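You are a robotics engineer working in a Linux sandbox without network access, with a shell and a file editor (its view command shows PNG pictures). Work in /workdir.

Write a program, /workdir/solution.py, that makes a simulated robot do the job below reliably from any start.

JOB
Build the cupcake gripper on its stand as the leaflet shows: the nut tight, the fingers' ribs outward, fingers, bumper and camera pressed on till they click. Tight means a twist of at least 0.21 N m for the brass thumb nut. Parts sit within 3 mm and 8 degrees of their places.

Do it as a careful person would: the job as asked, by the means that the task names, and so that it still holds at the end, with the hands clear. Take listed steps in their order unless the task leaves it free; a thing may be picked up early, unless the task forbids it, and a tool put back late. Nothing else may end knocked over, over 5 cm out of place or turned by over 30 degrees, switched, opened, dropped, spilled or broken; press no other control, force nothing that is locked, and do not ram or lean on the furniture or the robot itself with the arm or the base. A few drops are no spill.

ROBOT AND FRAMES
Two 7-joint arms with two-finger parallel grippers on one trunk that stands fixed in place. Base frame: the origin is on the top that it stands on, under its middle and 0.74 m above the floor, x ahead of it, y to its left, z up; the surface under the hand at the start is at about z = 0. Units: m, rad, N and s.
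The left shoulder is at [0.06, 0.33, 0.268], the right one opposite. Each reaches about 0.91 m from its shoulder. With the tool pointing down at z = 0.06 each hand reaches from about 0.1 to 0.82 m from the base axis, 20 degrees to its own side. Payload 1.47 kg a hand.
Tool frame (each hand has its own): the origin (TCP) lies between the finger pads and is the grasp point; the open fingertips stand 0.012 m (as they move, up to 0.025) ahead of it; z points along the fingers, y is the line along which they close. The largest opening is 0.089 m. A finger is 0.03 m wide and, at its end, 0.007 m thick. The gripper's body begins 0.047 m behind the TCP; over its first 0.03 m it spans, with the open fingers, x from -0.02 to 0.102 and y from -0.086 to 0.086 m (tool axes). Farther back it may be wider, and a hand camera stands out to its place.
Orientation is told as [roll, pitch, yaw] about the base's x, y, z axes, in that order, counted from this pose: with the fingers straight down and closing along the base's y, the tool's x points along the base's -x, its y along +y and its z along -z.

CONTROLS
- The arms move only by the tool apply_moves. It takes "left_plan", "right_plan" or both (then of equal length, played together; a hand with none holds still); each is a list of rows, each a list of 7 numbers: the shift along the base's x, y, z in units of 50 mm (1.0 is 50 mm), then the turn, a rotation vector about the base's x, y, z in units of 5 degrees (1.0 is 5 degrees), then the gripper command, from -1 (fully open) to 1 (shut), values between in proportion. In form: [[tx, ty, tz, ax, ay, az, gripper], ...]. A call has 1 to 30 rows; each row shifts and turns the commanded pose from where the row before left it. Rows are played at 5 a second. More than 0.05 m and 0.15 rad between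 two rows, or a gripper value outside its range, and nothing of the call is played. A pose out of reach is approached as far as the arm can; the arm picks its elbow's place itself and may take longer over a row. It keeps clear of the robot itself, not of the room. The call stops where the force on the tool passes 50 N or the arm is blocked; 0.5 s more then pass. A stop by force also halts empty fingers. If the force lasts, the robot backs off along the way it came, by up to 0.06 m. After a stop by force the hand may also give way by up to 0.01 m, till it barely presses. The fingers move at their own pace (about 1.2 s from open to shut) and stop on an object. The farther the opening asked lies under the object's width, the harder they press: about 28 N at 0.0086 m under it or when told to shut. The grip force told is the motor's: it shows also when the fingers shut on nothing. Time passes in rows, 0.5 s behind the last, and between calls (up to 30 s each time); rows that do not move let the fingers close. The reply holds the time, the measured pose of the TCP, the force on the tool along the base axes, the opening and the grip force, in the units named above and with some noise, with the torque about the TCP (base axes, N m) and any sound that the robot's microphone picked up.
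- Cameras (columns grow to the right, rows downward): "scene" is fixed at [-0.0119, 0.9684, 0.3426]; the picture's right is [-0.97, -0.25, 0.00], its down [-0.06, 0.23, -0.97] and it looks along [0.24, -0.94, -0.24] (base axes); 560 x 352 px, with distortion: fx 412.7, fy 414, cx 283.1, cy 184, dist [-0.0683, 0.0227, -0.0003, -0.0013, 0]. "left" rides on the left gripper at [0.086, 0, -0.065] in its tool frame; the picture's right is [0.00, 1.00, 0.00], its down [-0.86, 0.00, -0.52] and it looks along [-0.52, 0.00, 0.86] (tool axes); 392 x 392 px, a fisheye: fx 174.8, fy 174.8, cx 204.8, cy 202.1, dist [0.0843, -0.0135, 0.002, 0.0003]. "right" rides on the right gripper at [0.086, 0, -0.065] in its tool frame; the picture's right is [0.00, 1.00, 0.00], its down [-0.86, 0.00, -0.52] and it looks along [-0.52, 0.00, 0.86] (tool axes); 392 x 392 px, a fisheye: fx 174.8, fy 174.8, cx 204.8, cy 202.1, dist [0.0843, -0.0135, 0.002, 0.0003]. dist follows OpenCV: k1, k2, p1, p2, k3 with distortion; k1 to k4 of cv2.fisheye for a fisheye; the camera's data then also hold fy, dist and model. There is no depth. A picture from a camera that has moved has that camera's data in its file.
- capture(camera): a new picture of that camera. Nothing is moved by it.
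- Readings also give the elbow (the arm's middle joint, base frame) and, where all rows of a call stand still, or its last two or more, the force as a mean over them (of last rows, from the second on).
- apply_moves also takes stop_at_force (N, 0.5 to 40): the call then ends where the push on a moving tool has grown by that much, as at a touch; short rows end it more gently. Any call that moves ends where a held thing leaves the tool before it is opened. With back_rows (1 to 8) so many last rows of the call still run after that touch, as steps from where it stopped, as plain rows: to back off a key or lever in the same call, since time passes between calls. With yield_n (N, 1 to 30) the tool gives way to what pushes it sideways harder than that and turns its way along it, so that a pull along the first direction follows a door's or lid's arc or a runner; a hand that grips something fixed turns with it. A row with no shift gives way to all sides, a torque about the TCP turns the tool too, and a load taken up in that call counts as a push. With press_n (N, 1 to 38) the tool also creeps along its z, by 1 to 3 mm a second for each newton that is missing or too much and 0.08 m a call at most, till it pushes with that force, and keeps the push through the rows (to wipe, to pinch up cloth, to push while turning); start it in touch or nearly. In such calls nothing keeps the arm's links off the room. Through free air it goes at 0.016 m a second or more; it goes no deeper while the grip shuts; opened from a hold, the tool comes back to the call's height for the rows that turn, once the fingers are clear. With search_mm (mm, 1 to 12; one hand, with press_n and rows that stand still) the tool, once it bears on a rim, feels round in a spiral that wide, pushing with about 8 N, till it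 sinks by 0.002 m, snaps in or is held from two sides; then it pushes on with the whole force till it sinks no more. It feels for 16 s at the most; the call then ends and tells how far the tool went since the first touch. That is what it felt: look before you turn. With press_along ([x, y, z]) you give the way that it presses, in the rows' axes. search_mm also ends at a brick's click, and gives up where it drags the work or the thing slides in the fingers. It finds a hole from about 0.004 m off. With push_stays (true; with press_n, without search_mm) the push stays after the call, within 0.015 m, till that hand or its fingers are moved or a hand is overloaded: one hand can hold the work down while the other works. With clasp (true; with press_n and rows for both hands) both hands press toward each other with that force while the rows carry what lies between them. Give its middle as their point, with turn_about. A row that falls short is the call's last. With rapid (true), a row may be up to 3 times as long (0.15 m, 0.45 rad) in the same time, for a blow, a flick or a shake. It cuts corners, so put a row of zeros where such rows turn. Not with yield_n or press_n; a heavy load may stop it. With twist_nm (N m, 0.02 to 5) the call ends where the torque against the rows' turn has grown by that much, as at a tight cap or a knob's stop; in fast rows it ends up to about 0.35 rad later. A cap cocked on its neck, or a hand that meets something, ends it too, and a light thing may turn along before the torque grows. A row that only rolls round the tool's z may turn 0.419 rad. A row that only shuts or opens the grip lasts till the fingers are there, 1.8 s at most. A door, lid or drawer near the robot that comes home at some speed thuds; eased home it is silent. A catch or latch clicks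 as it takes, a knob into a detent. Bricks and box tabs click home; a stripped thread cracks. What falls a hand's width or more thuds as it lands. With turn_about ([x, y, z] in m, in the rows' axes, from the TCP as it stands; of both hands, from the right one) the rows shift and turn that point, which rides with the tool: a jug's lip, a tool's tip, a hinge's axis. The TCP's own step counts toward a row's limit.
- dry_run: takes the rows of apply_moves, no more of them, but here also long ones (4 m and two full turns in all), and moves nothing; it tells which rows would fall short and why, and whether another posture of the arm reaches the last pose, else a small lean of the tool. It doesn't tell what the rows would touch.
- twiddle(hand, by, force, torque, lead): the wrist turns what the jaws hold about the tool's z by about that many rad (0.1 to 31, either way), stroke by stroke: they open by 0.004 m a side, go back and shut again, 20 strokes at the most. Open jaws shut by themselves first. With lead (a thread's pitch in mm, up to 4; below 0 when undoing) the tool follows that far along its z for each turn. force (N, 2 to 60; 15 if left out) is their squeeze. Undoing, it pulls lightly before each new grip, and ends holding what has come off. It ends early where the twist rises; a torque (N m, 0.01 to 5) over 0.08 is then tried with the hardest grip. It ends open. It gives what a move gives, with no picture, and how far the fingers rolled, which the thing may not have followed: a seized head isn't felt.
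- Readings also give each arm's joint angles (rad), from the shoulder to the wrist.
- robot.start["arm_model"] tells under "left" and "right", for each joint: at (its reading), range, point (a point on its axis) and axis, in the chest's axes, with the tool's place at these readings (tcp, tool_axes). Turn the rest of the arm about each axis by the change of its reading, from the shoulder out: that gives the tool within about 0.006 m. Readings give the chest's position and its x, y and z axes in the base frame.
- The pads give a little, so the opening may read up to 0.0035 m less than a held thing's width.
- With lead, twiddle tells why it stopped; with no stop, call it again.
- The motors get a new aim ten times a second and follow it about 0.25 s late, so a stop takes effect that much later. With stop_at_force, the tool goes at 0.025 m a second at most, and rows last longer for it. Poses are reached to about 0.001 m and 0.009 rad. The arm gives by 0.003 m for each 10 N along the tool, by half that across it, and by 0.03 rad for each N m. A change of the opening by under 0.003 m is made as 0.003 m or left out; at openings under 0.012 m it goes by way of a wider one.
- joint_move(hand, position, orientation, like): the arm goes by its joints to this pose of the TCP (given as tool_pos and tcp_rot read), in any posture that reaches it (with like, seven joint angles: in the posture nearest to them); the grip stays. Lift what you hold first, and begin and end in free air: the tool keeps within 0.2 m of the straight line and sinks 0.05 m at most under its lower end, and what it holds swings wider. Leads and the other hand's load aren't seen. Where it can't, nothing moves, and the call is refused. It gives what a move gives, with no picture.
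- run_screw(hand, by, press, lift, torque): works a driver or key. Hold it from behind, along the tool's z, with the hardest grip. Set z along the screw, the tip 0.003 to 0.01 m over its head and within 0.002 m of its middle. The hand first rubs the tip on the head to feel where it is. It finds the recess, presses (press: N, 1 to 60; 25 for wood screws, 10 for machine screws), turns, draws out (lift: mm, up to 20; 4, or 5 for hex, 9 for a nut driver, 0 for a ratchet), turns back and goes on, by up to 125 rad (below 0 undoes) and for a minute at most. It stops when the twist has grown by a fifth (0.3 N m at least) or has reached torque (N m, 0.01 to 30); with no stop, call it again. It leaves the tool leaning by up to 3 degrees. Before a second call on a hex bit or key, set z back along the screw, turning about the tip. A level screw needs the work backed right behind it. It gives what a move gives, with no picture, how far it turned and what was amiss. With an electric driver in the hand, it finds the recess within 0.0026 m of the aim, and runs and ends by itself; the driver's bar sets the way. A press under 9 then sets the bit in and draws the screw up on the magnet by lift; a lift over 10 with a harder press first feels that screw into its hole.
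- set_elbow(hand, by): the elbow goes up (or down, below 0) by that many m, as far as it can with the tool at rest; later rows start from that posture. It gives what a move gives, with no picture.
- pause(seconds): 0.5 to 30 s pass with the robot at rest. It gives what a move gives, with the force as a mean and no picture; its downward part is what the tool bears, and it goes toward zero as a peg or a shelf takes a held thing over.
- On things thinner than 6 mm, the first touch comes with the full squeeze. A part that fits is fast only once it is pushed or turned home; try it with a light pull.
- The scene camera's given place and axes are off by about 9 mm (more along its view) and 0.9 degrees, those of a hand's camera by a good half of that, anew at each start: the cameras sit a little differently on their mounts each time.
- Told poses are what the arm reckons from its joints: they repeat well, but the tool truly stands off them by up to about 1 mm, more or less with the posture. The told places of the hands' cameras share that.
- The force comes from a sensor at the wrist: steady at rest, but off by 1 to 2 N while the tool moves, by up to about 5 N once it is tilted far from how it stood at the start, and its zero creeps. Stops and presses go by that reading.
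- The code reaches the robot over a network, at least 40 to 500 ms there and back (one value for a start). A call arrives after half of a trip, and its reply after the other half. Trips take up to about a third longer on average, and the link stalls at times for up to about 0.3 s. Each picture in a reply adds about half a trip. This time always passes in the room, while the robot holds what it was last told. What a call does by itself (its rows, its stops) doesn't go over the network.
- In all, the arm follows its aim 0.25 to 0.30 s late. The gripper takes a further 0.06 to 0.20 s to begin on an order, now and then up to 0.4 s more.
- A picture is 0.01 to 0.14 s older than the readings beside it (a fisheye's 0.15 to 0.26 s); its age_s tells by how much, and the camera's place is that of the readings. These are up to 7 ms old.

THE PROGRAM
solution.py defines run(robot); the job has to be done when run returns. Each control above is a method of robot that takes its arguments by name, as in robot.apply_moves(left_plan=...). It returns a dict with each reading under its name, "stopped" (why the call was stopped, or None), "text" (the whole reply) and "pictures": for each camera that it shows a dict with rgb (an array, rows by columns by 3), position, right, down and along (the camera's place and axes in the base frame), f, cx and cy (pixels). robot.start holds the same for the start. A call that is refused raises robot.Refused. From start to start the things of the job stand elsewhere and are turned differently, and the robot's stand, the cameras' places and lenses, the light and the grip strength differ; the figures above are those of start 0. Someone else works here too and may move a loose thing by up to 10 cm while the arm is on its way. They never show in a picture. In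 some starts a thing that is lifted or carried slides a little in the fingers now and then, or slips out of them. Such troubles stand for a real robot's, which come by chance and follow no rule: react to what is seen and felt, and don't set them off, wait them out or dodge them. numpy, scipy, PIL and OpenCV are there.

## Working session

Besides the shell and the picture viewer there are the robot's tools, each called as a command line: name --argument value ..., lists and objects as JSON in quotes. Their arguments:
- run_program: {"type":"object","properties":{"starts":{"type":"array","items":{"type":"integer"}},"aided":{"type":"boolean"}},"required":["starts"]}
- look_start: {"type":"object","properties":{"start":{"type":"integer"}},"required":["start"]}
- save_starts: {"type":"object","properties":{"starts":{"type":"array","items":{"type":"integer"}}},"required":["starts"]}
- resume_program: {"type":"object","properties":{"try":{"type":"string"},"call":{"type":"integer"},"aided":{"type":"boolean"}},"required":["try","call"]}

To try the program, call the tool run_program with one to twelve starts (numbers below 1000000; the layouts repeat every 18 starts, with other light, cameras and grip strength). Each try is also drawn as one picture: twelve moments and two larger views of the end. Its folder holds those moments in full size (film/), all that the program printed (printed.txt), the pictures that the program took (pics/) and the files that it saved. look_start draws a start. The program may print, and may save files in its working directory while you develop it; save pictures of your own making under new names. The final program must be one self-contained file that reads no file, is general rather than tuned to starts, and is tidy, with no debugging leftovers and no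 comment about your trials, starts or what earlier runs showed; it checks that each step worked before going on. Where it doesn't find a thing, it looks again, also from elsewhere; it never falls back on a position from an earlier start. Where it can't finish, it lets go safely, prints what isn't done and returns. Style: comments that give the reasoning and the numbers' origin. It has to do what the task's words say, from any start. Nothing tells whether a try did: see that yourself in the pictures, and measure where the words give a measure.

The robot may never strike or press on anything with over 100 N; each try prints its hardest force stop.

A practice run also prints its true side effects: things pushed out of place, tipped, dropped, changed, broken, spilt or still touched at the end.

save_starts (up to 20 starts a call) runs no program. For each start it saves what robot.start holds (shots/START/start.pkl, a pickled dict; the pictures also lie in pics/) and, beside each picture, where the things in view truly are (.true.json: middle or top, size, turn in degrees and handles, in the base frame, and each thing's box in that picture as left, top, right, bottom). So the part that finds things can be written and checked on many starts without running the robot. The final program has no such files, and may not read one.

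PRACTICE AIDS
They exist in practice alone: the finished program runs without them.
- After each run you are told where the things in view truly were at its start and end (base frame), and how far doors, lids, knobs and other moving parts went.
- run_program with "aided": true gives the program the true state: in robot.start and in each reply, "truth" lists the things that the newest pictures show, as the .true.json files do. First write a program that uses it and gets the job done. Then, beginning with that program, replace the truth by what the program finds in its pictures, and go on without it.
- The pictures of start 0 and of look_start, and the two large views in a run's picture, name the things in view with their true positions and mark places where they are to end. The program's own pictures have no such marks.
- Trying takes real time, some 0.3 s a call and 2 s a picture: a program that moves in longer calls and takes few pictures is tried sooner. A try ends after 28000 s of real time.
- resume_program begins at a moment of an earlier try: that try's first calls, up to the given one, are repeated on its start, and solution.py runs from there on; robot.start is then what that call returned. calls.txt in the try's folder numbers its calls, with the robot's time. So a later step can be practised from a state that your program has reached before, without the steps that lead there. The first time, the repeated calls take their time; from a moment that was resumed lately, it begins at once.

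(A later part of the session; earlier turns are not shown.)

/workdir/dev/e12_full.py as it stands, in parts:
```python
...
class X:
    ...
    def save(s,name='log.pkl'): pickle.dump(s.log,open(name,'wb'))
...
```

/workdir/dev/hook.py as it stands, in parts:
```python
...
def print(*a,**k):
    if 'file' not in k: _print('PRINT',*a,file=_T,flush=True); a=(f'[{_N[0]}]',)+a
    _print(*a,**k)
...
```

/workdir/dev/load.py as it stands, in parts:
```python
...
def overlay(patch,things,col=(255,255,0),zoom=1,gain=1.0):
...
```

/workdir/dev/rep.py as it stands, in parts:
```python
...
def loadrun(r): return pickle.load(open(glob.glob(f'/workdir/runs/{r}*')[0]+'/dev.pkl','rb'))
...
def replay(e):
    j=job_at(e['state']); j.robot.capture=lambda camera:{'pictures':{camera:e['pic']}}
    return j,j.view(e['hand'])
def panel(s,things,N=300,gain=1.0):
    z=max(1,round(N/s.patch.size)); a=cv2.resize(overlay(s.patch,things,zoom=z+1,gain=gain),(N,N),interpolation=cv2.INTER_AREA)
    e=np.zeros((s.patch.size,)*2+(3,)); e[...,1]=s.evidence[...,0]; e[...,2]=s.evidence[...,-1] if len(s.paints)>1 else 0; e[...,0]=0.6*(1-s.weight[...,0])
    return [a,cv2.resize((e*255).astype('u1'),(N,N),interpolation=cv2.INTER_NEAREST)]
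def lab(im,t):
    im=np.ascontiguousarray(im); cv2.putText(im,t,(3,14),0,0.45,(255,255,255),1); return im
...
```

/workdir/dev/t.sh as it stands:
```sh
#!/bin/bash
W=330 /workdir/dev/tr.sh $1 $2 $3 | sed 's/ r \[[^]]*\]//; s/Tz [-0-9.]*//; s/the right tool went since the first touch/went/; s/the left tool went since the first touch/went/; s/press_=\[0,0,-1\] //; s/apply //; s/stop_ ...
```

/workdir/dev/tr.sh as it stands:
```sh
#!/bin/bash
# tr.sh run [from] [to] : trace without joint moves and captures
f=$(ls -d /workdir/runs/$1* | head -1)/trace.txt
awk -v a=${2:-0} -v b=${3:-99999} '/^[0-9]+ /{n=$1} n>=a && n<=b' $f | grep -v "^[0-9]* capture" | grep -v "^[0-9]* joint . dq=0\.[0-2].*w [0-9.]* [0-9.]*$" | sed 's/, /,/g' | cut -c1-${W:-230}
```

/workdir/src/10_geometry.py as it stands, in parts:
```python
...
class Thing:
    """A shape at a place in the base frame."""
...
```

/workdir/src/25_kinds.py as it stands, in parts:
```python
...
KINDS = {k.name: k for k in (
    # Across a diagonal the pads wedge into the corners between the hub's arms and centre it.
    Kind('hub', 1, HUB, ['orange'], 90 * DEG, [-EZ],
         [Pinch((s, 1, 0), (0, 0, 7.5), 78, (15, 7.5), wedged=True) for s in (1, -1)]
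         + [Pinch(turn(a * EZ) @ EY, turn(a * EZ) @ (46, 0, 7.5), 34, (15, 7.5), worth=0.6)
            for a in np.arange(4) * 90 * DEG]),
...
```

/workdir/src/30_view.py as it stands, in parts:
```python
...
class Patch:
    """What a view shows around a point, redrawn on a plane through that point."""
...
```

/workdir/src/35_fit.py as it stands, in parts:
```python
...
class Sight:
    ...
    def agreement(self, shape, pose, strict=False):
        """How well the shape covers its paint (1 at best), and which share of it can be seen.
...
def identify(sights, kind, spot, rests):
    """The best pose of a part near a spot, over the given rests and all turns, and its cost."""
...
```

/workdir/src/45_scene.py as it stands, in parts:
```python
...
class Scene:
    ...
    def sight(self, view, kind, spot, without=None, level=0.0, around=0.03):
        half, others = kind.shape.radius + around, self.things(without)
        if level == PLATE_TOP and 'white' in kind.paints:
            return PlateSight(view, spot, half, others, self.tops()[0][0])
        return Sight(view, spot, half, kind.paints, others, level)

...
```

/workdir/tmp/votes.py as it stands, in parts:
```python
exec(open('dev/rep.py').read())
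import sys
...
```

```bash
cd /workdir; export OMP_NUM_THREADS=1; cat > tmp/v87.py <<'E'
exec(open('dev/rep.py').read())
from PIL import Image
D=loadrun('043_start87'); k=KINDS['mount']; rows=[]
for e in D['log']:
    if not 120<e['n']<275 or e['state']['held']: continue
    T=[t for t in e['truth'] or [] if 'mount' in t['name'] and t['tilt']>30]
    if not T: continue
    j,v=replay(e); c=np.array(T[0]['centre'])
    if np.linalg.norm(c-v.eye)>0.27: continue
    P=[p for p in j.scene.parts if np.linalg.norm(p.middle-c)<0.03]
    s=j.scene.sight(v,k,c,P[0] if P else None)
    R=[identify([s],k,c,[r]) for r in range(8)]
    print(e['n'],(v.eye-c).round(2),T[0]['tilt'],' '.join('r%d %.0f/%.2f'%(r,R[r][1],s.agreement(k.shape,R[r][0],strict=True)[0]) for r in range(8)))
    if len(rows)<6:
        p=Patch(v,c,0.04,260)
        rows.append(np.vstack([lab(p.rgb.clip(0,255).astype('u1'),str(e['n'])),overlay(p,[Thing(k.shape,R[0][0])]),overlay(p,[Thing(k.shape,R[2][0])]),panel(s,[],260)[1]]))
Image.fromarray(np.hstack(rows)).save('tmp/v87.png')
E
python3 tmp/v87.py
```

```text
129 [0.03 0.   0.2 ] 142 r0 84/0.94 r1 127/0.90 r2 32/0.97 r3 132/0.87 r4 122/0.92 r5 84/0.94 r6 144/0.90 r7 26/0.97
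134 [-0.03  0.03  0.17] 142 r0 74/0.95 r1 101/0.93 r2 55/0.96 r3 88/0.93 r4 113/0.91 r5 117/0.93 r6 81/0.93 r7 94/0.94
149 [0.14 0.   0.1 ] 141 r0 35/0.95 r1 297/0.81 r2 153/0.87 r3 307/0.80 r4 30/0.97 r5 99/0.89 r6 42/0.93 r7 112/0.93
153 [0.09 0.   0.15] 141 r0 37/0.97 r1 242/0.85 r2 161/0.85 r3 237/0.83 r4 45/0.98 r5 64/0.95 r6 46/0.98 r7 162/0.84
179 [0.04 0.08 0.17] 141 r0 45/0.97 r1 157/0.84 r2 153/0.84 r3 179/0.82 r4 41/0.98 r5 64/0.95 r6 50/0.97 r7 150/0.84
183 [0.04 0.08 0.15] 141 r0 40/0.96 r1 158/0.83 r2 153/0.83 r3 184/0.82 r4 34/0.98 r5 63/0.94 r6 43/0.98 r7 151/0.82
208 [0.09 0.01 0.17] 141 r0 37/0.96 r1 207/0.82 r2 150/0.85 r3 220/0.82 r4 41/0.98 r5 57/0.95 r6 53/0.97 r7 144/0.84
212 [0.09 0.01 0.15] 141 r0 36/0.97 r1 226/0.83 r2 157/0.85 r3 219/0.83 r4 42/0.98 r5 62/0.95 r6 47/0.98 r7 157/0.84
236 [-0.    0.09  0.17] 141 r0 47/0.97 r1 168/0.84 r2 152/0.84 r3 178/0.82 r4 45/0.98 r5 52/0.95 r6 51/0.97 r7 146/0.84
240 [-0.01  0.08  0.15] 141 r0 36/0.97 r1 186/0.84 r2 145/0.84 r3 180/0.82 r4 34/0.98 r5 44/0.95 r6 45/0.97 r7 142/0.83
265 [0.07 0.05 0.17] 141 r0 52/0.96 r1 174/0.84 r2 155/0.85 r3 188/0.83 r4 51/0.98 r5 70/0.95 r6 60/0.97 r7 150/0.85
269 [0.07 0.05 0.15] 141 r0 47/0.96 r1 168/0.83 r2 144/0.85 r3 187/0.82 r4 42/0.98 r5 66/0.95 r6 52/0.97 r7 147/0.84
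```

View /workdir/tmp/v87.png

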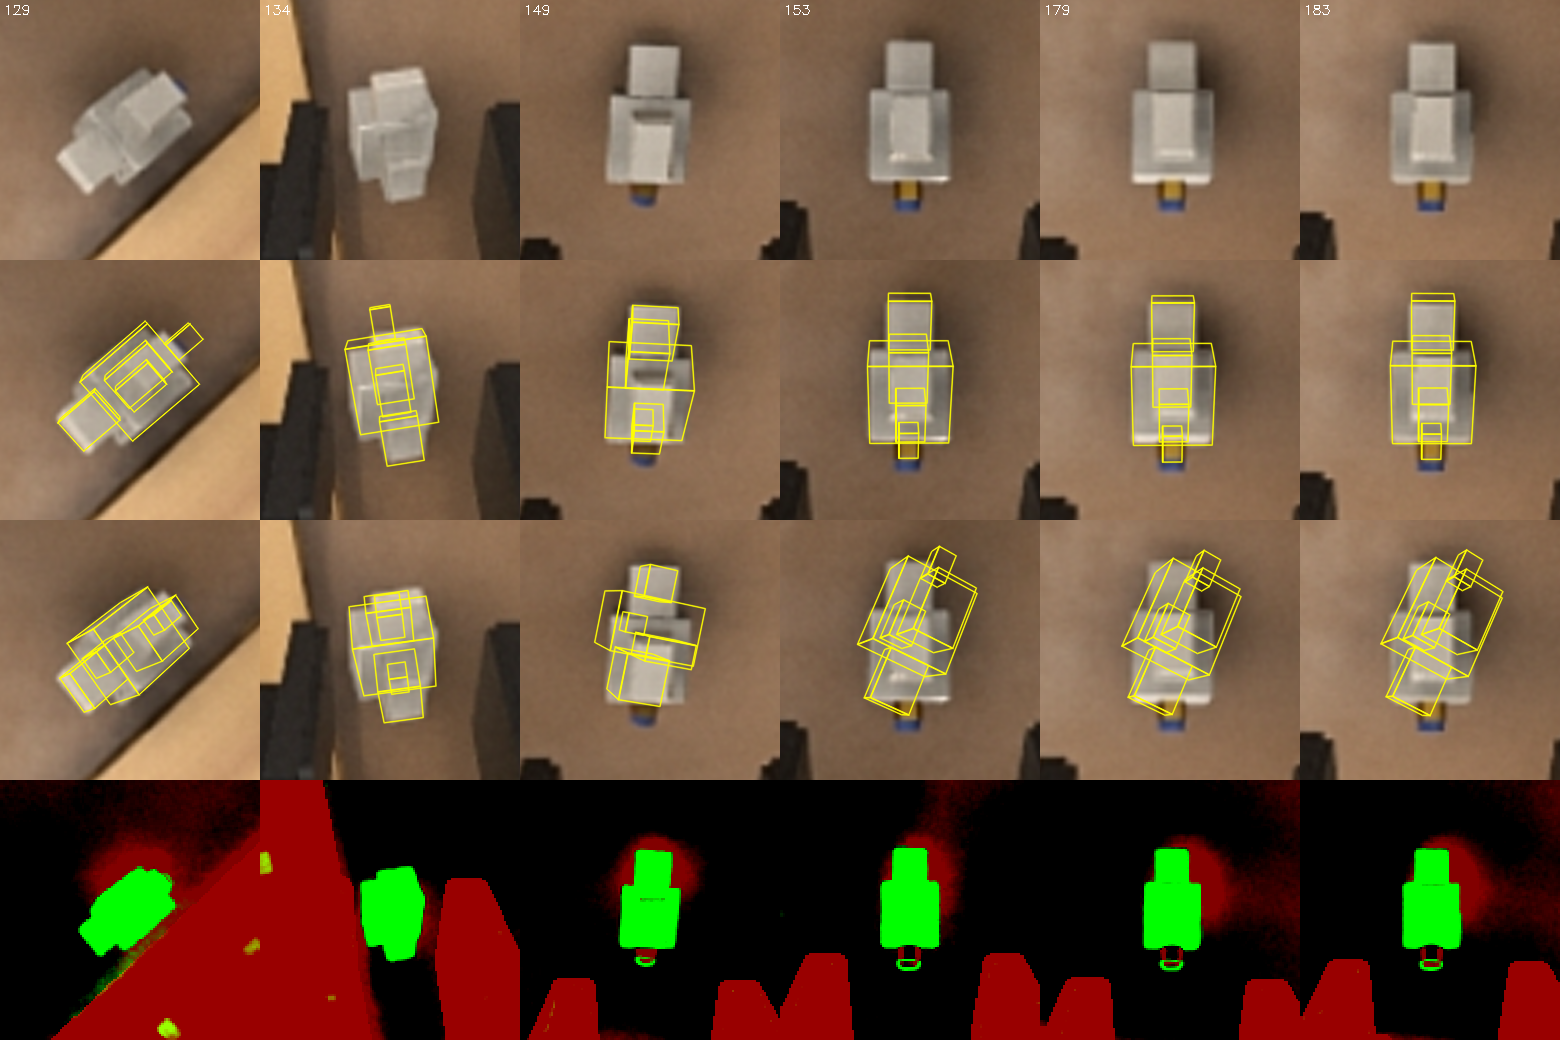

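```bash
cd /workdir; W=170 dev/t.sh 043_start104 440 545 | grep -v "^[0-9]* [lr] s5" | cut -c1-165 | sed 's/ hub hub@.*//' | head -60; W=170 dev/t.sh 043_start97 984 995 | cut -c1-165
```

```text
440 r n=3 p [433.1,-451.0,93.3] F [-0.1,0.8,-1.1]  w 48.5 0.0
441 r n=7 d=[-25.3,34.3,62.0] p [407.9,-416.9,155.4] F [-0.4,0.5,-1.2]  w 48.5 0.1
    HELD bumper@[414.5,-426.1,139.7] y13 r0 d0.00 tilt35  truth[44.5,7.1,-130.7] yaw155.0 tilt180
PRINT Trying again: FORCED bumper tumble [459.0,-419.0,9.0] tilt 180.
444 r n=3 p [407.9,-416.6,215.4] F [0.0,0.9,-1.1]  w 60.4 0.0
    + new bumper@[458.7,-420.3,8.5] y0 r0 d0.28  truth[0.3,1.3,0.5] yaw155.0 tilt180
STATE 447 bumper
    ~ bumper@[459.4,-420.5,8.5] y0 r0 d0.19 by 0.8  truth[-0.4,1.5,0.5] yaw155.0 tilt180
CHOSE bumper@[459.4,-420.5,8.5] y0 r0 d0.19 right pinch11 lean0 open52 cost0.4/0.0 final=True goal[339.3,-130.9,114.0] cpu109
453 r n=3 p [459.4,-420.3,87.2] F [0.0,0.9,-0.5]  w 52.5 0.1
    ~ bumper@[458.6,-420.3,8.5] y0 r0 d0.16 by 0.8  truth[0.4,1.3,0.5] yaw155.0 tilt180
460 r n=3 p [458.0,-420.4,26.9] F [-0.1,0.6,-0.3]  w 31.7 27.9
461 r n=6 d=[0.5,0.4,60.6] p [458.7,-419.4,88.2] F [-0.1,0.7,-1.0]  w 31.7 28.3
    HELD bumper@[340.1,-130.9,138.4] y45 r0 d0.00 tilt0  truth[0.9,0.9,-0.4] yaw-160.0 tilt180
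469 r s4 n=8 d=[-0.8,0.0,-16.9] p [339.9,-131.0,150.3] F [-0.1,0.6,0.0]  w 31.7 27.4 stopped in row 5: FORCE
470 r press_=8 n=6 p [340.4,-130.4,150.4] F [-2.5,-0.4,7.7]  w 31.7 28.1
471 r press_=20 search=3 n=6 p [339.1,-132.4,147.9] F [2.3,-1.3,7.5]  w 31.7 27.4 went: [-0.0014,-0.0018,-0.0024]
472 r press_=20 search=5 n=6 p [336.4,-127.1,145.4] F [-3.3,-0.5,7.9]  w 31.7 28.4 went: [-0.0026,0.0052,-0.0025]
473 r press_=20 n=6 p [337.5,-126.1,143.1] F [-4.6,-1.7,17.2]  w 31.7 28.1
474 r press_=25 n=6 p [339.0,-125.4,136.5] F [-3.7,-2.4,24.1]  w 31.4 27.9
475 r press_=30 n=6 p [339.1,-125.3,136.3] F [-6.1,-3.5,28.9]  w 31.4 28.0
477 r n=3 p [338.8,-125.6,136.4] F [-0.3,0.8,-0.3]  w 47.9 0.1
478 r n=5 d=[0.0,0.0,60.0] p [336.5,-126.9,183.1] F [0.0,1.0,-0.2]  w 47.9 0.0
INSPECT False bumper@[339.3,-130.9,122.5] y45 r0 d0.16 [0. 1.]  truth[-254.3,230.9,-107.5] yaw-152.0 tilt143
482 r n=3 p [299.5,-170.9,255.0] F [-0.1,0.7,-0.3]  w 60.1 0.1
INSPECT False bumper@[339.3,-130.9,122.5] y45 r0 d0.16 [0. 1.]  truth[-264.3,217.9,-106.5] yaw142.0 tilt83
INSPECT False bumper@[339.3,-130.9,122.5] y45 r0 d0.16 [0. 1.]  truth[-264.3,217.9,-106.5] yaw142.0 tilt83
    + new bumper@[66.6,91.7,8.5] y0 r0 d0.47  truth[8.4,-4.7,7.5] yaw142.0 tilt83
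PRINT Trying again: the bumper did not stay in its place.
STATE 489 bumper
    ~ bumper@[73.9,84.0,16.0] y-22 r1 d0.19 by 34.9  truth[1.1,3.0,-0.0] yaw142.0 tilt83
CHOSE bumper@[73.9,84.0,16.0] y-22 r1 d0.19 right pinch4 lean36 open52 cost0.2/2.0 final=False goal[380.0,40.0,0.0] cpu116
497 r n=3 p [102.0,131.2,81.6] F [-0.4,0.6,-1.4]  w 52.1 0.0
    ~ bumper@[73.6,83.9,16.0] y-24 r1 d0.17 by 0.7  truth[1.4,3.1,0.0] yaw142.0 tilt83
503 r n=3 p [83.7,101.4,33.5] F [-0.6,1.1,-1.3]  w 32.0 28.0
504 r n=5 d=[-0.3,-0.1,59.8] p [83.6,101.0,94.1] F [-0.5,0.7,-1.6]  w 32.0 27.8
506 r s15 n=30 d=[231.9,-37.8,41.1] p [315.8,63.0,134.8] F [0.1,0.6,-1.2]  w 32.0 27.7
507 r s15 n=9 d=[55.7,-7.7,28.1] p [371.1,56.1,162.0] F [-0.1,0.8,-1.2]  w 32.0 28.4
    HELD bumper@[379.8,40.6,83.3] y-120 r0 d0.00 tilt0  truth[0.2,0.4,2.7] yaw-43.0 tilt6
511 r s3 n=9 d=[-0.1,0.7,-10.9] p [371.2,55.5,27.1] F [0.0,0.7,-0.7]  w 32.0 27.6 stopped in row 9: FORCE
512 r n=3 p [371.2,55.5,27.1] F [0.0,0.8,-1.0]  w 47.5 0.2
513 r n=6 d=[-30.7,53.2,43.0] p [340.4,108.9,69.6] F [-0.2,0.7,-1.1]  w 47.5 0.1
    ~ bumper@[378.7,39.3,8.5] y-120 r0 d0.18 by 1.5  truth[1.3,0.7,0.5] yaw-43.0 tilt0
STATE 514 bumper
CHOSE bumper@[378.7,39.3,8.5] y-120 r0 d0.18 right pinch11 lean0 open52 cost0.1/0.0 final=True goal[339.3,-130.9,114.0] cpu120
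519 r n=3 p [378.4,39.9,87.1] F [-0.4,0.8,-0.6]  w 51.5 0.0
    ~ bumper@[379.8,39.4,8.5] y-120 r0 d0.16 by 1.1  truth[0.2,0.6,0.5] yaw-43.0 tilt0
526 r n=3 p [379.8,40.1,27.9] F [0.1,0.9,-0.3]  w 32.0 27.9
527 r n=5 d=[-0.1,-0.4,59.6] p [379.8,39.6,87.2] F [0.2,0.8,-0.6]  w 32.0 27.4
    HELD bumper@[339.6,-130.9,138.9] y-135 r0 d0.00 tilt0  truth[0.4,0.9,0.1] yaw-57.0 tilt0
534 r s4 n=8 d=[-0.3,0.0,-17.4] p [340.1,-130.2,143.7] F [-0.2,0.6,0.2]  w 32.0 28.0 stopped in row 8: FORCE
535 r press_=20 n=6 p [342.1,-129.1,138.7] F [-3.6,-3.4,17.1]  w 32.0 27.7
536 r press_=25 n=6 p [343.2,-128.4,129.3] F [-2.1,-2.2,19.5]  w 31.7 27.5 heard: snap
537 r n=3 p [343.2,-128.4,129.3] F [0.1,1.0,-0.5]  w 48.5 0.0
538 r n=5 d=[0.0,0.0,60.0] p [339.6,-130.3,179.3] F [0.0,0.9,-0.6]  w 48.5 0.0
INSPECT True bumper@[339.3,-130.9,122.5] y-135 r0 d0.16 [0.95 1.  ]  truth[0.7,0.9,0.5] yaw-54.0 tilt0
STATE 539 finger
CHOSE finger@[448.1,-106.4,11.2] y154 r2 d0.18 right pinch1 lean26 open31 cost0.7/1.9 final=False goal[437.7,-461.3,0.0] cpu123
543 r n=3 p [451.8,-92.4,87.8] F [-0.4,0.7,-1.0]  w 31.7 0.0
    ~ finger@[448.3,-106.8,11.2] y155 r2 d0.15 by 0.8  truth[0.7,0.8,-0.2] yaw156.0 tilt92
984 l n=3 p [736.8,45.9,56.9] F [1.3,-0.9,0.4]  w 59.2 0.0
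985 l n=7 d=[-12.4,2.1,75.2] p [723.6,48.1,132.2] F [1.3,-1.0,0.6]  w 59.2 0.1
    HELD camera@[734.3,45.1,116.5] y-63 r1 d0.00 tilt90  truth[10.7,-3.1,-89.5] yaw-9.0 tilt90
PRINT Trying again: FORCED camera board [745.0,42.0,27.0] tilt 90.
987 l s5 n=5 d=[0.0,0.0,60.0] p [724.2,48.0,192.1] F [1.2,-1.2,0.3]  w 59.2 0.2
988 l n=3 p [724.3,48.1,192.1] F [1.2,-1.0,0.2]  w 59.2 0.0
STATE 991 camera
PRINT Trying again: no untried grip is left for the camera.
STATE 991 camera
PRINT Not finished,since no camera was found that a hand can take. Left to do: fit 1 x camera.
PRINT calls 995 pics 144 cpu 215
```

```bash
cd /workdir; ls; wc -l src/*; ls bak; ls -d runs/* 2>/dev/null | tail -12
```

```text
bak
dev
pics
runs
shots
solution.py
src
start0
tmp
    14 src/00_head.py
   152 src/10_geometry.py
    78 src/20_shapes.py
   109 src/25_kinds.py
   170 src/30_view.py
   122 src/35_fit.py
   166 src/40_finders.py
   253 src/45_scene.py
   286 src/50_arm.py
   296 src/60_plan.py
   107 src/70_body.py
   600 src/80_job.py
  2353 total
solution_037.py
solution_037_check.py
src_023
src_024
src_026
src_032
src_033b
src_036
src_037
src_040
runs/041_start94
runs/042_start97
runs/043_start100
runs/043_start101
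runs/043_start102
runs/043_start104
runs/043_start105
runs/043_start79
runs/043_start87
runs/043_start94
runs/043_start97
runs/043_start99
```

```bash
cd /workdir; cat src/80_job.py
```

```text
# --------------------------------------------------------------------------
# The job
# --------------------------------------------------------------------------

TOUCH = 5           # N; the wrist's reading wanders by 1 to 2 N while the tool moves
TIGHT = 0.30        # N m; 0.21 is asked, and the wrist's reading has some hundredths of noise
NUT_SEAT = 96 * MM  # the disc's top
PITCH = 1.25        # mm, of the M8 stud


class Job:
    def __init__(self, robot):
        self.robot, self.body, self.scene = robot, Body(robot), Scene()
        self.held = None        # (hand, part, pinch, grip)
        self.failed = []        # (hand, tool pose) that turned out not to work
        self.viewed = []        # (hand, tool pose) of the looks of one search
        # An idle arm waits high up, turned so far to its own side that its shoulder's housing is out of the way.
        self.rest = {hand: np.array([arm.azimuth(arm.shoulder + turn(side * 135 * DEG * EZ) @ EX), *IDLE_POSTURE, 0.0])
                     for (hand, arm), side in zip(self.body.arms.items(), (1, -1))}
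        self.parked = {hand: self.body.balls(other, self.rest[other]) for hand, other in zip(HANDS, HANDS[::-1])}
        self.searches = 0       # for the part that is now wanted
        self.active = None      # the hand that is at work
        self.last_visit = None  # by which the latest part was put on
        self.tight = False

    # ---- getting about

    def room(self, hand):
        body, other = self.body, HANDS[1 - HANDS.index(hand)]
        load = None
        if self.held and self.held[0] == hand:
            load = carried(inverse(self.held[3]), self.held[1].kind.skin)
        return Room(body.arms[hand], self.scene.things(), body.width(hand), load, body.balls(other, body.joints(other)))

    def travel(self, hand, posture):
        if abs(self.body.joints(hand) - posture).max() < 0.01:
            return
        room, way = self.room(hand), [self.body.joints(hand)]
        onward = room.route(way[-1], posture)
        if onward is None:
            way = room.way_out(way[-1])
            onward = room.route(way[-1], posture)
        if onward is None:
            raise Retry(f'the {hand} arm has no free way')
        for stop in [*way[1:], *onward[1:]]:
            stopped = self.body.swing(hand, stop)
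            if stopped:
                raise Retry(f'the {hand} arm stopped on its way: {stopped}')

    def park(self, hand):
        if abs(self.body.joints(hand) - self.rest[hand])[:6].max() > 0.1:
            self.travel(hand, np.r_[self.rest[hand][:6], np.clip(self.body.joints(hand)[6], -2.5, 2.5)])

    def bring(self, hand, posture):
        """One arm works at a time; the other makes way first."""
        self.park(HANDS[1 - HANDS.index(hand)])
        self.active = hand
        try:
            self.travel(hand, posture)
        except Retry:
            self.failed.append((hand, self.body.arms[hand].chain(posture)[0][0]))
            raise

    # ---- looking

    def view(self, hand):
        view = self.body.view(hand)
        if self.held:
            view.own.append(Thing(self.held[1].shape, self.body.tool(self.held[0]) @ inverse(self.held[3])))
        return view

    def look(self, hand):
        view = self.view(hand)
        self.scene.find_board(view)
        self.scene.update(view, self.held and self.held[1].kind)
        return view

    def lookout(self, hand, target, distance, yaw, lean=0.0):
        """A posture in which a hand's camera has a free sight of a target, and its cost; or None."""
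        arm = self.body.arms[hand]
        outward = unit((target - arm.shoulder) * (1, 1, 0))
        rot = turn(lean * np.cross(outward, EZ)) @ turn(yaw * EZ) @ FINGERS_DOWN
        # The fingers begin 38 degrees to one side of the tool's axis, the lens ends 30 to the other.
        eye = target + distance * rot @ unit((0.15, 0, -1))
        tool = frame(rot, eye - rot @ CAMERA_AT)
        room = Room(arm, self.scene.things(), OPEN, None, self.parked[hand])
        line = np.linspace(target + 0.06 * unit(eye - target), eye, 25)
        tall = [t for t in room.things if t is not self.scene.stand and t.shape.radius > 0.12]
        if has_failed(self.failed + self.viewed, hand, tool) or room.hand_gaps(tool[None])[0] < 0.03 \
                or gaps(line[None], 0, tall, table=False)[0] < 0.015:
            return None
        q = arm.postures(tool)[:6]
        q = q[room.body_gaps(q) > 0.02] if len(q) else q
        if not len(q):
            return None
        way = np.linalg.norm((q[0] - self.body.joints(hand)) * (1, 1, 1, 1, 0.5, 0.5, 0.2))
        return q[0], arm.strain(q[0]) + 0.5 * way + (hand != self.active)

    def look_at(self, target, distance):
        """Looks at a place from the handiest side that it hasn't lately been looked at from."""
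        for lean in np.array([0, 25, -25, 45]) * DEG:
            options = [(*found, hand) for hand in HANDS for yaw in np.arange(0, 360, 45) * DEG
                       for found in [self.lookout(hand, target, distance, yaw, lean)] if found]
            for posture, _, hand in sorted(options, key=lambda option: option[1])[:3]:
                try:
                    self.bring(hand, posture)
                except Retry:
                    continue
                self.body.set_jaws(hand, max(self.body.asked[hand], 0.06))
                self.viewed.append((hand, self.body.tool(hand)))
                return self.look(hand)
        return None

    def find_stand(self):
        """Finds the stand and the leaflet, and calibrates both hand cameras on the stand's plate."""
        body, scene = self.body, self.scene
        views = [body.view(hand, self.robot.start['pictures'][hand]) for hand in HANDS]
        for centre in self.plate_places(views):
            scene.stand = Thing(Shape(rod(110, (0, 125), 'metal')), flat(*centre[:2], 0))
            scene.leaflet = find_leaflet(views, scene.stand)
            results = []
            for hand in HANDS:
                results.append(self.calibrate_hand(hand, centre, views))
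                if results[-1] is None:
                    break
            else:
                break
        else:
            raise GiveUp('the stand was not found')
        places = [plate[:3, 3] for _, plate, _ in results]
        for hand, (correction, _, _), place in zip(HANDS, results, places):
            body.correction[hand], body.bias[hand] = correction, place - np.mean(places, axis=0)
        views = [body.corrected(view) for view in views]
        scene.stand = Thing(STAND, shifted(bracket_side(*results[0][1:]), -body.bias[HANDS[0]]))
        scene.leaflet = find_leaflet(views, scene.stand) or scene.leaflet
        for view in views:
            scene.find_board(view)
        for view in sorted(views, key=lambda v: v.eye[2]):
            scene.update(view)

    def plate_places(self, views):
        """Likely places of the plate, the best first; when they run out, the table is viewed anew from high up."""
        tried = []
        for target in (None, (0.35, 0), (0.35, 0.3), (0.35, -0.3), (0.6, 0)):
            if target is not None:
                self.scene.stand = None
                options = [(found[0], hand) for hand in HANDS for yaw in np.arange(0, 360, 90) * DEG
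                           for found in [self.lookout(hand, np.array([*target, 0]), 0.48, yaw)] if found]
                for posture, hand in options[:1]:
                    self.bring(hand, posture)
                    views.append(self.view(hand))
            for _, place in sorted((g for view in views for g in plate_guesses(view)), key=lambda g: -g[0]):
                if all(np.linalg.norm(place - other) > 0.06 for other in tried):
                    tried.append(place)
                    yield place

    def calibrate_hand(self, hand, centre, views):
        """Views the plate from all round till the camera's error is known."""
        own = []
        for offset, distance in ((0, 0.24), (30, 0.27), (15, 0.31)):
            # The plate lies to the picture's left and right in turn: in views that only
            # circle it, a roll of the camera looks just like a turn of the plate.
            aims = [(centre + (-1) ** n * 0.055 * turn(yaw * EZ) @ EY, yaw)
                    for n, yaw in enumerate(np.arange(offset, 360, 60) * DEG)]
            found = [self.lookout(hand, aim, distance, yaw) or self.lookout(hand, aim, distance, yaw, 20 * DEG)
                     for aim, yaw in aims]
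            postures = sorted((f[0] for f in found if f), key=lambda q: q[6])
            for posture in postures[::1 if self.body.joints(hand)[6] < 0 else -1]:
                try:
                    self.bring(hand, posture)
                except Retry:
                    continue
                own.append(self.view(hand))
                views.append(own[-1])
                self.scene.leaflet = self.scene.leaflet or find_leaflet(views, self.scene.stand)
            result = calibrate(own, centre)
            if result or not any(hole_grid(hole_spots(view, centre)) for view in own):
                return result
        return None

    def search(self, enough, near, distance):
        """Looks over the parts of the table that haven't been seen, near a place first, till `enough` holds."""
        scene = self.scene
        from_shoulder = np.min([np.linalg.norm((CELLS - arm.shoulder)[..., :2], axis=-1) for arm in self.body.arms.values()], axis=0)
        worth = np.exp(-np.linalg.norm((CELLS - near)[..., :2], axis=-1) / 0.3) * (from_shoulder < 0.9) * scene.in_range(CELLS)
        for _ in range(25):
            # Parts lie on the table, so only cells within 0.2 m of some that are known to be of it count.
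            wanted = ~scene.seen & (scene.clearance() > 0.015) & ndimage.binary_dilation(scene.bare, iterations=10)
            if enough() or not (wanted * worth).any():
                break
            target = CELLS[np.unravel_index((wanted * blurred(wanted * worth, 4)).argmax(), wanted.shape)]
            self.look_at(target, distance)
            scene.seen |= np.linalg.norm(CELLS - target, axis=-1) < 0.07

    def search_tops(self, enough):
        """Looks on the board, and on the plate from all round, to see in under the hub."""
        for top, size in self.scene.tops()[::-1]:
            around = (0.11, 45) if size[2] == PLATE_TOP else (0.06, 180)
            for angle in np.arange(0, 360, around[1]) * DEG:
                view = not enough() and self.look_at(carried(top, around[0] * turn(angle * EZ) @ EX)[0], 0.22)
                if view:
                    self.scene.discover_raised(view, top, size)

    def search_everywhere(self, enough, near):
        """Searches the table from high up, then the tops, then the table from lower down. So that
        a false find can't always come first, each further search for a part begins one stage later."""
        scene = self.scene
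        for stage in np.roll(['high', 'tops', 'low'], -self.searches):
            scene.seen[:] = False
            if stage == 'tops':
                self.search_tops(enough)
            elif stage == 'high':
                self.search(enough, near, 0.4)
            else:       # what is sought may have been taken for something else from afar
                scene.parts = [p for p in scene.parts if p.fitted or p.seen_from < CLOSE]
                self.search(enough, near, 0.28)
            if enough():
                break
        self.searches += 1
        return enough()

    # ---- taking and leaving

    def seats(self, step):
        """The frames in which the step's part may end."""
        name, stand = step.kind.name, self.scene.stand.pose
        hub = next((p.pose for p in self.scene.of_kind(KINDS['hub'], fitted=True)), stand @ flat(0, 0, 45 * DEG))
        quarters = [flat(*hub[:2, 3], yaw_of(hub) + k * 90 * DEG, step.seat) for k in range(4)]
        if name == 'hub':
            return quarters
        if name in ('mount', 'finger'):     # their x axes point outward: tongues in, ribs out
            taken = [p.pose[:3, 3] for p in self.scene.of_kind(step.kind, fitted=True)]
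            slots = [q @ flat(SLOT_RADIUS, 0, 0) for q in quarters]
            return [s for s in slots if all(np.linalg.norm(s[:3, 3] - t) > 0.02 for t in taken)]
        return [stand @ flat(PEG_RADIUS * (name == 'camera'), 0, k * 30 * DEG, step.seat) for k in range(12)]

    def planner(self, part):
        return Planner(self.body.arms, self.parked, self.scene.things(part), self.scene.stand,
                       self.scene.free_spots(part), self.failed)

    def choose(self, step):
        """The next part of a step, seen from close by, and its next move."""
        scene, passed_over = self.scene, []
        self.viewed.clear()

        def candidates():
            return [p for p in scene.of_kind(step.kind, fitted=False) if p not in passed_over]
        while candidates() or (not passed_over and self.search_everywhere(candidates, scene.stand.middle)):
            part = min(candidates(), key=lambda p: np.linalg.norm(p.middle - scene.stand.pose[:3, 3]) - p.handled)
            for _ in range(3):      # where no move is found, something may have been seen wrongly
                for distance in (0.2, 0.24):
                    if part in scene.parts and part.seen_from > CLOSE:
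                        self.look_at(part.middle, distance)
                move = part in scene.parts and self.planner(part).next_move(part, step, self.seats(step))
                if move:
                    return part, move
                part.seen_from = 1
                scene.forget_doubtful(part)
            if part in scene.parts:
                passed_over.append(part)
        for part in passed_over:        # such as one that has bounced to the end of the arms' reach
            move = part in scene.parts and self.planner(part).rough_move(part, step, self.seats(step))
            if move:
                return part, move
        if passed_over and self.failed:
            self.failed.clear()
            raise Retry(f'no untried grip is left for the {step.kind.name}')
        raise GiveUp(f'no {step.kind.name} was found' + (' that a hand can take' if passed_over else ''))

    def take(self, part, move):
        body, visit, hand = self.body, move.take, move.take.hand
        planned = part.pose
        self.bring(hand, visit.first)
        body.set_jaws(hand, visit.opening)
        part.seen_from = max(part.seen_from, CLOSE)     # the look just before the grip always counts
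        self.look(hand)
        if part not in self.scene.parts or part.apart(planned) > 4 * MM:
            raise Retry(f'the {part.kind.name} is not where it was')
        way_in, way_out = ([part.pose @ inverse(planned) @ pose for pose in way] for way in (visit.way_in, visit.way_out))
        if self.room(hand).hand_gaps(through(way_in, 5 * MM)).min() < 0.3 * MM:
            raise Retry(f'there is less room at the {part.kind.name} than it seemed')
< truncated lines 284-297 >
...at all: it has to be found anew
                self.scene.parts.remove(part)
            body.set_jaws(hand, visit.opening)
            body.move(hand, *way_in[-2::-1])
            self.look(hand)
            raise
        self.scene.parts.remove(part)
        part.handled, part.sights = True, []
        self.held = hand, part, move.pinch, move.grip @ frame(pos=offset)
        for pose in way_out[1:]:
            body.move(hand, pose)
            self.check_held()

    def approach(self, hand, way):
        """Goes along a way, ready to stop at a touch; the last 12 mm from a settled pose, and slowly."""
        body, end = self.body, way[-1]
        short = shifted(end, 0.012 * unit(way[-2][:3, 3] - end[:3, 3]))
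        stopped = any(body.move(hand, pose, stop_at_force=TOUCH) for pose in way[1:-1]) \
            or body.settle(hand, short, stop_at_force=TOUCH) or body.settle(hand, end, step=3 * MM, stop_at_force=TOUCH)
        if body.off(hand, end) > 2.5 * MM:
            self.failed.append((hand, end))
            raise Retry('the hand touched something on its way in' if stopped else 'the arm fell short')

    def holds(self, hand, pinch):
        """The pads give, so the opening reads up to 5 mm less than the part's width."""
        return not self.is_empty(hand) and pinch.reads - 6 * MM < self.body.width(hand) < pinch.width + 3 * MM

    def is_empty(self, hand):
        """The gentlest grip, along a finger, reads 6 N; jaws that shut on nothing show force too."""
        return self.body.width(hand) < 4 * MM or self.body.squeeze(hand) < 3

    def check_held(self):
        hand, part, pinch, _ = self.held
        if not self.holds(hand, pinch):
            raise Retry(f'the {part.kind.name} is no longer held as it was')

    def check_slide(self):
        """A part may sit so far along the pads that the hand couldn't feel its way to the hole.
        The hand's camera shows that, but for a part as black as the jaws. So that a misleading
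        picture can't go on for ever, each alarm has to be clearer than the last."""
        hand, part, pinch, grip = self.held
        tool = self.body.tool(hand)
        pose = tool @ inverse(grip)
        sight = Sight(self.body.view(hand), Thing(part.shape, pose).middle, part.shape.radius + 0.025,
                      part.kind.paints, self.scene.things(), level=1)
        if 'black' in part.kind.paints or sight.agreement(part.shape, pose)[1] < 0.15:
            return
        seen = refine([sight], part.shape, pose, np.r_[tool[:3, 0], 0, 0, 0][None])[0]
        slide = np.linalg.norm(seen[:3, 3] - pose[:3, 3])
        if slide > (7 + 4 * part.slides) * MM and sight.agreement(part.shape, seen)[0] > 0.85:
            part.slides += 1
            self.held = hand, part, pinch, inverse(seen) @ tool
            raise Retry(f'the {part.kind.name} has slid by {slide / MM:.0f} mm in the jaws')

    def let_go(self, visit, pose):
        """Opens the jaws on a part that now has that pose, and backs off."""
        hand, part, _, _ = self.held
        self.body.set_jaws(hand, visit.opening)
        self.held, part.pose = None, pose
        self.scene.parts.append(part)
        self.body.move(hand, shifted(self.body.tool(hand), visit.way_out[-1][:3, 3] - visit.tool[:3, 3]))

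    def set_down(self, visit, goal):
        """Puts the held part on the table, if a look shows the place still free."""
        body, (hand, part, _, grip) = self.body, self.held
        tool = goal @ grip
        self.bring(hand, visit.first)
        self.look(hand)
        room = self.room(hand)
        if self.is_empty(hand):
            raise Retry(f'the {part.kind.name} has slipped out')
        if gaps(carried(through(visit.way_in), room.points), room.radii, room.things, table=False).min() < 0:
            raise Retry(f'the place for the {part.kind.name} is taken')
        if not body.move(hand, shifted(tool, 8 * MM * EZ), stop_at_force=TOUCH):
            body.move(hand, shifted(tool, -3 * MM * EZ), step=1.5 * MM, stop_at_force=3)
        self.let_go(visit, shifted(goal, (body.tool(hand) - tool)[:3, 3] * (1, 1, 0)))
        part.seen_from = 0.2
        self.look(hand)

    # ---- fitting

    def put_on(self, step, move):
        """Brings the held part into its place, and sees that it stays there."""
        body, (hand, part, _, grip) = self.body, self.held
        tool, seat = move.goal @ grip, shifted(move.goal, (step.seat - step.depth) * EZ)
        self.bring(hand, move.leave.first)
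        try:
            self.check_held()
            body.settle(hand, shifted(tool, (step.rim - step.depth + 8 * MM) * EZ), stop_at_force=TOUCH)
            self.check_slide()
            self.push_home(step, tool)
            if part.kind.name == 'mount':
                self.centre_hub(hand)
            self.let_go(move.leave, seat)
        except Retry:
            body.move(hand, shifted(body.tool(hand), (move.leave.way_in[0] - body.tool(hand))[2, 3] * EZ))
            if step.clicks or not self.is_empty(hand):
                raise
            # A loose fit that leaves the jaws right over its place may well have slid into it.
            body.set_jaws(hand, move.leave.opening)
            if not self.scene.shows_seated(part.kind, seat, body.view(hand)):
                raise
            self.held, part.pose = None, seat
            self.scene.parts.append(part)
        part.fitted, self.last_visit = True, move.leave
        self.inspect(part, self.look(hand))

    def push_home(self, step, tool):
        """Lowers the held part till it bears. A light push gets it past a chamfer; if that won't
        do, the hand feels round for the hole. A part that clicks is then pushed ever harder."""
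        body, hand = self.body, self.held[0]
        feels = [dict(press_n=8), dict(press_n=step.press, search_mm=3), dict(press_n=step.press, search_mm=5)]
        pushes = [dict(press_n=step.press + more) for more in (0, 5, 10)] if step.clicks else []
        body.clicked = False
        body.move(hand, shifted(tool, -MM * EZ), step=2.5 * MM, stop_at_force=4)
        while True:
            if step.clicks and body.clicked:
                return
            down = self.height_left(tool) < 5 * MM      # every rim is 8 mm or more above the depth
            if down and not step.clicks:
                return
            left = pushes if down else feels or pushes
            if not left:
                break
            body.play(hand, np.zeros((6, 6)), press_along=[0, 0, -1], **left.pop(0))
        if step.clicks:     # no click was heard; if it holds against a light pull, it is home all the same
            home = down and body.move(hand, shifted(body.tool(hand), 4 * MM * EZ), step=MM, stop_at_force=TOUCH)
        else:               # these rims are 13 mm up or more: below that, the part just hangs low in the jaws
            home = self.height_left(tool) < 10 * MM
        if not home:
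            raise Retry(f'the {step.kind.name} did not go home')

    def height_left(self, tool):
        """How far the hand still is above the pose that puts its part home."""
        self.check_held()
        off = (self.body.tool(self.held[0]) - tool)[:3, 3]
        if np.linalg.norm(off[:2]) > 8 * MM or off[2] < -6 * MM:
            raise Retry(f'the {self.held[1].kind.name} slid off its place')
        return off[2]

    def centre_hub(self, hand):
        """Feeling for a slot may drag the hub to the end of its play, which is 2.5 mm at the
        mounts. The hand leads it back to the middle by the mount that it still holds."""
        axis, tool = self.scene.stand.pose, self.body.tool(hand)
        x, y, _ = (inverse(axis) @ tool)[:3, 3]
        play, askew = wrap(np.array([np.arctan2(y, x), yaw_of(inverse(axis) @ tool)]) - 45 * DEG, 90 * DEG)
        if abs(play) > 1.2 * DEG:
            place = (axis @ flat(0, 0, -play) @ inverse(axis) @ tool)[:3, 3]
            self.body.move(hand, frame(turn(-askew * EZ) @ tool[:3, :3], place), step=MM, stop_at_force=TOUCH)

    def inspect(self, part, view):
        """Checks by eye that a fitted part is in its place; if in doubt, from two more sides."""
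        for others_left in (2, 1, 0):
            if view is None or self.scene.shows_fitted(part, view):
                return
            view = self.look_at(part.middle, 0.2) if others_left else None
        self.scene.parts.remove(part)
        self.find_lost(part.middle)
        raise Retry(f'the {part.kind.name} did not stay in its place')

    def tighten(self):
        """Runs the nut down with the hand that put it on, and then tries its twist."""
        body, visit, hand = self.body, self.last_visit, self.last_visit.hand
        nut = self.scene.of_kind(KINDS['nut'], fitted=True)[0]
        if body.off(hand, visit.way_out[-1]) > 0.02:
            self.bring(hand, visit.last)
        for _ in range(4):
            # The fingertips end 4 mm above the nut's underside, clear of the disc.
            grip = frame(turn(yaw_of(frame(body.tool(hand)[:3, :3] @ FINGERS_DOWN)) * EZ) @ FINGERS_DOWN,
                         nut.pose[:3, 3] + (4 * MM + tip_ahead(0.029)) * EZ)
            body.set_jaws(hand, 0.044)
            self.approach(hand, [shifted(grip, 0.05 * EZ), grip])
            for _ in range(4):      # the nut is put on 7 mm above its seat: six turns
                if body.call('twiddle', hand=hand, by=12, force=15, torque=TIGHT, lead=PITCH):
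                    break
                nut.pose[2, 3] = max(NUT_SEAT, nut.pose[2, 3] - 12 / (2 * np.pi) * PITCH * MM)
            # On a corner of the nut the pads roll off; the next round then takes it by its flats.
            body.set_jaws(hand, 0)
            resists = body.play(hand, [np.r_[0, 0, 0, -1.5 * DEG * EZ]] * 10, twist_nm=TIGHT - 0.04)
            body.set_jaws(hand, 0.044)
            body.move(hand, shifted(body.tool(hand), 0.07 * EZ))
            if resists and nut.pose[2, 3] < NUT_SEAT + 3 * MM:        # else it has jammed on its way
                self.inspect(nut, self.look(hand))
                self.tight = True
                return
        raise GiveUp('the nut did not get tight')

    # ---- mishaps

    def find_lost(self, place):
        """Looks for a part that fell, till it is found: it would be in the way otherwise."""
        self.viewed.clear()
        self.look_at(place * (1, 1, 0), 0.3)
        if self.scene.missing():
            self.searches = 0
            self.search_everywhere(lambda: not self.scene.missing(), place)

    def recover(self):
        """After a mishap: puts down what is still held, or finds what has slipped out."""
        if not self.held:
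            return
        body, (hand, part, pinch, grip) = self.body, self.held
        kind, planner = part.kind, self.planner(part)
        rest = kind.rest_of(body.tool(hand) @ inverse(grip))
        # One that is held askew is set down turned, so that it topples into a steadier rest.
        turned = [r for r in np.argsort(moves_to_upright(kind))
                  if part.askew and r != rest and turning_angle(pinch, kind.rests[rest], kind.rests[r]) is not None]
        places = (way for r in [*turned, rest] for way in planner.places(hand, kind, pinch, grip, r, body.joints(hand)))
        for _ in range(12):
            if self.is_empty(hand):
                place, self.held = body.tool(hand)[:3, 3], None
                body.move(hand, shifted(body.tool(hand), 0.06 * EZ), stop_at_force=TOUCH)
                body.set_jaws(hand, 0.06)
                return self.find_lost(place)
            try:
                return self.set_down(*next(places))
            except Retry:
                continue
            except StopIteration:
                break
        self.lower_load()
        self.find_lost(body.tool(hand)[:3, 3])

    def lower_load(self):
        """Lowers the held part where it is till it bears, and lets go."""
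        body, hand = self.body, self.held[0]
        start, self.held = body.tool(hand), None
        body.move(hand, shifted(start, -start[2, 3] * EZ), stop_at_force=3)
        body.set_jaws(hand, min(OPEN, body.width(hand) + 0.02))
        body.move(hand, start)

    def fit(self, step):
        """Gets one part of a step into its place."""
        troubles = self.searches = 0
        for _ in range(30):
            move = None
            try:
                part, move = self.choose(step)
                self.take(part, move)
                if move.final:
                    return self.put_on(step, move)
                self.set_down(move.leave, move.goal)
            except Retry as trouble:
                print(f'Trying again: {trouble}.')
                troubles += 1
                if move and troubles > 2:       # by now the grip itself may be what brings it about
                    self.failed.append((move.take.hand, move.take.tool))
                self.recover()
        raise GiveUp(f'the {step.kind.name} would not go into its place')

    def survey(self):
        self.find_stand()
        self.search(lambda: not self.scene.missing(), self.scene.stand.middle, 0.4)

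    def assemble(self):
        """Takes the leaflet's steps in their order, as far as they aren't done."""
        for step in STEPS:
            while not self.scene.all_fitted(step.kind):
                self.fit(step)
            if step.kind.name == 'nut' and not self.tight:
                self.tighten()

    def look_over(self):
        """A last look at the parts that stand out, in case later work has knocked one off."""
        self.viewed.clear()
        parts = [part for name in ('bumper', 'finger') for part in self.scene.of_kind(KINDS[name], fitted=True)]
        view = self.look_at(parts[0].middle, 0.22)
        for part in parts:
            self.inspect(part, view)

    def build(self):
        self.survey()
        for _ in range(4):
            try:
                self.assemble()
                return self.look_over()
            except Retry as trouble:
                print(f'Trying again: {trouble}.')
        raise GiveUp('the gripper would not stay together')

    def clear_hands(self):
        """Lets go of whatever is still held, and takes both arms away."""
        if self.held:
            self.lower_load()
        for hand in HANDS:
            try:
                self.park(hand)
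            except Retry as trouble:
                print(f'The hand stays where it is: {trouble}.')

    def left_to_do(self):
        counts = {step.kind.name: step.kind.count - len(self.scene.of_kind(step.kind, fitted=True)) for step in STEPS}
        return [f'fit {count} x {name}' for name, count in counts.items() if count] + ['tighten the nut'] * (not self.tight)


def run(robot):
    job = Job(robot)
    try:
        job.build()
        print('The gripper is built.')
    except (GiveUp, Retry, robot.Refused) as trouble:
        print(f'Not finished, since {trouble}. Left to do: {", ".join(job.left_to_do()) or "check the whole"}.')
    finally:
        job.clear_hands()
```

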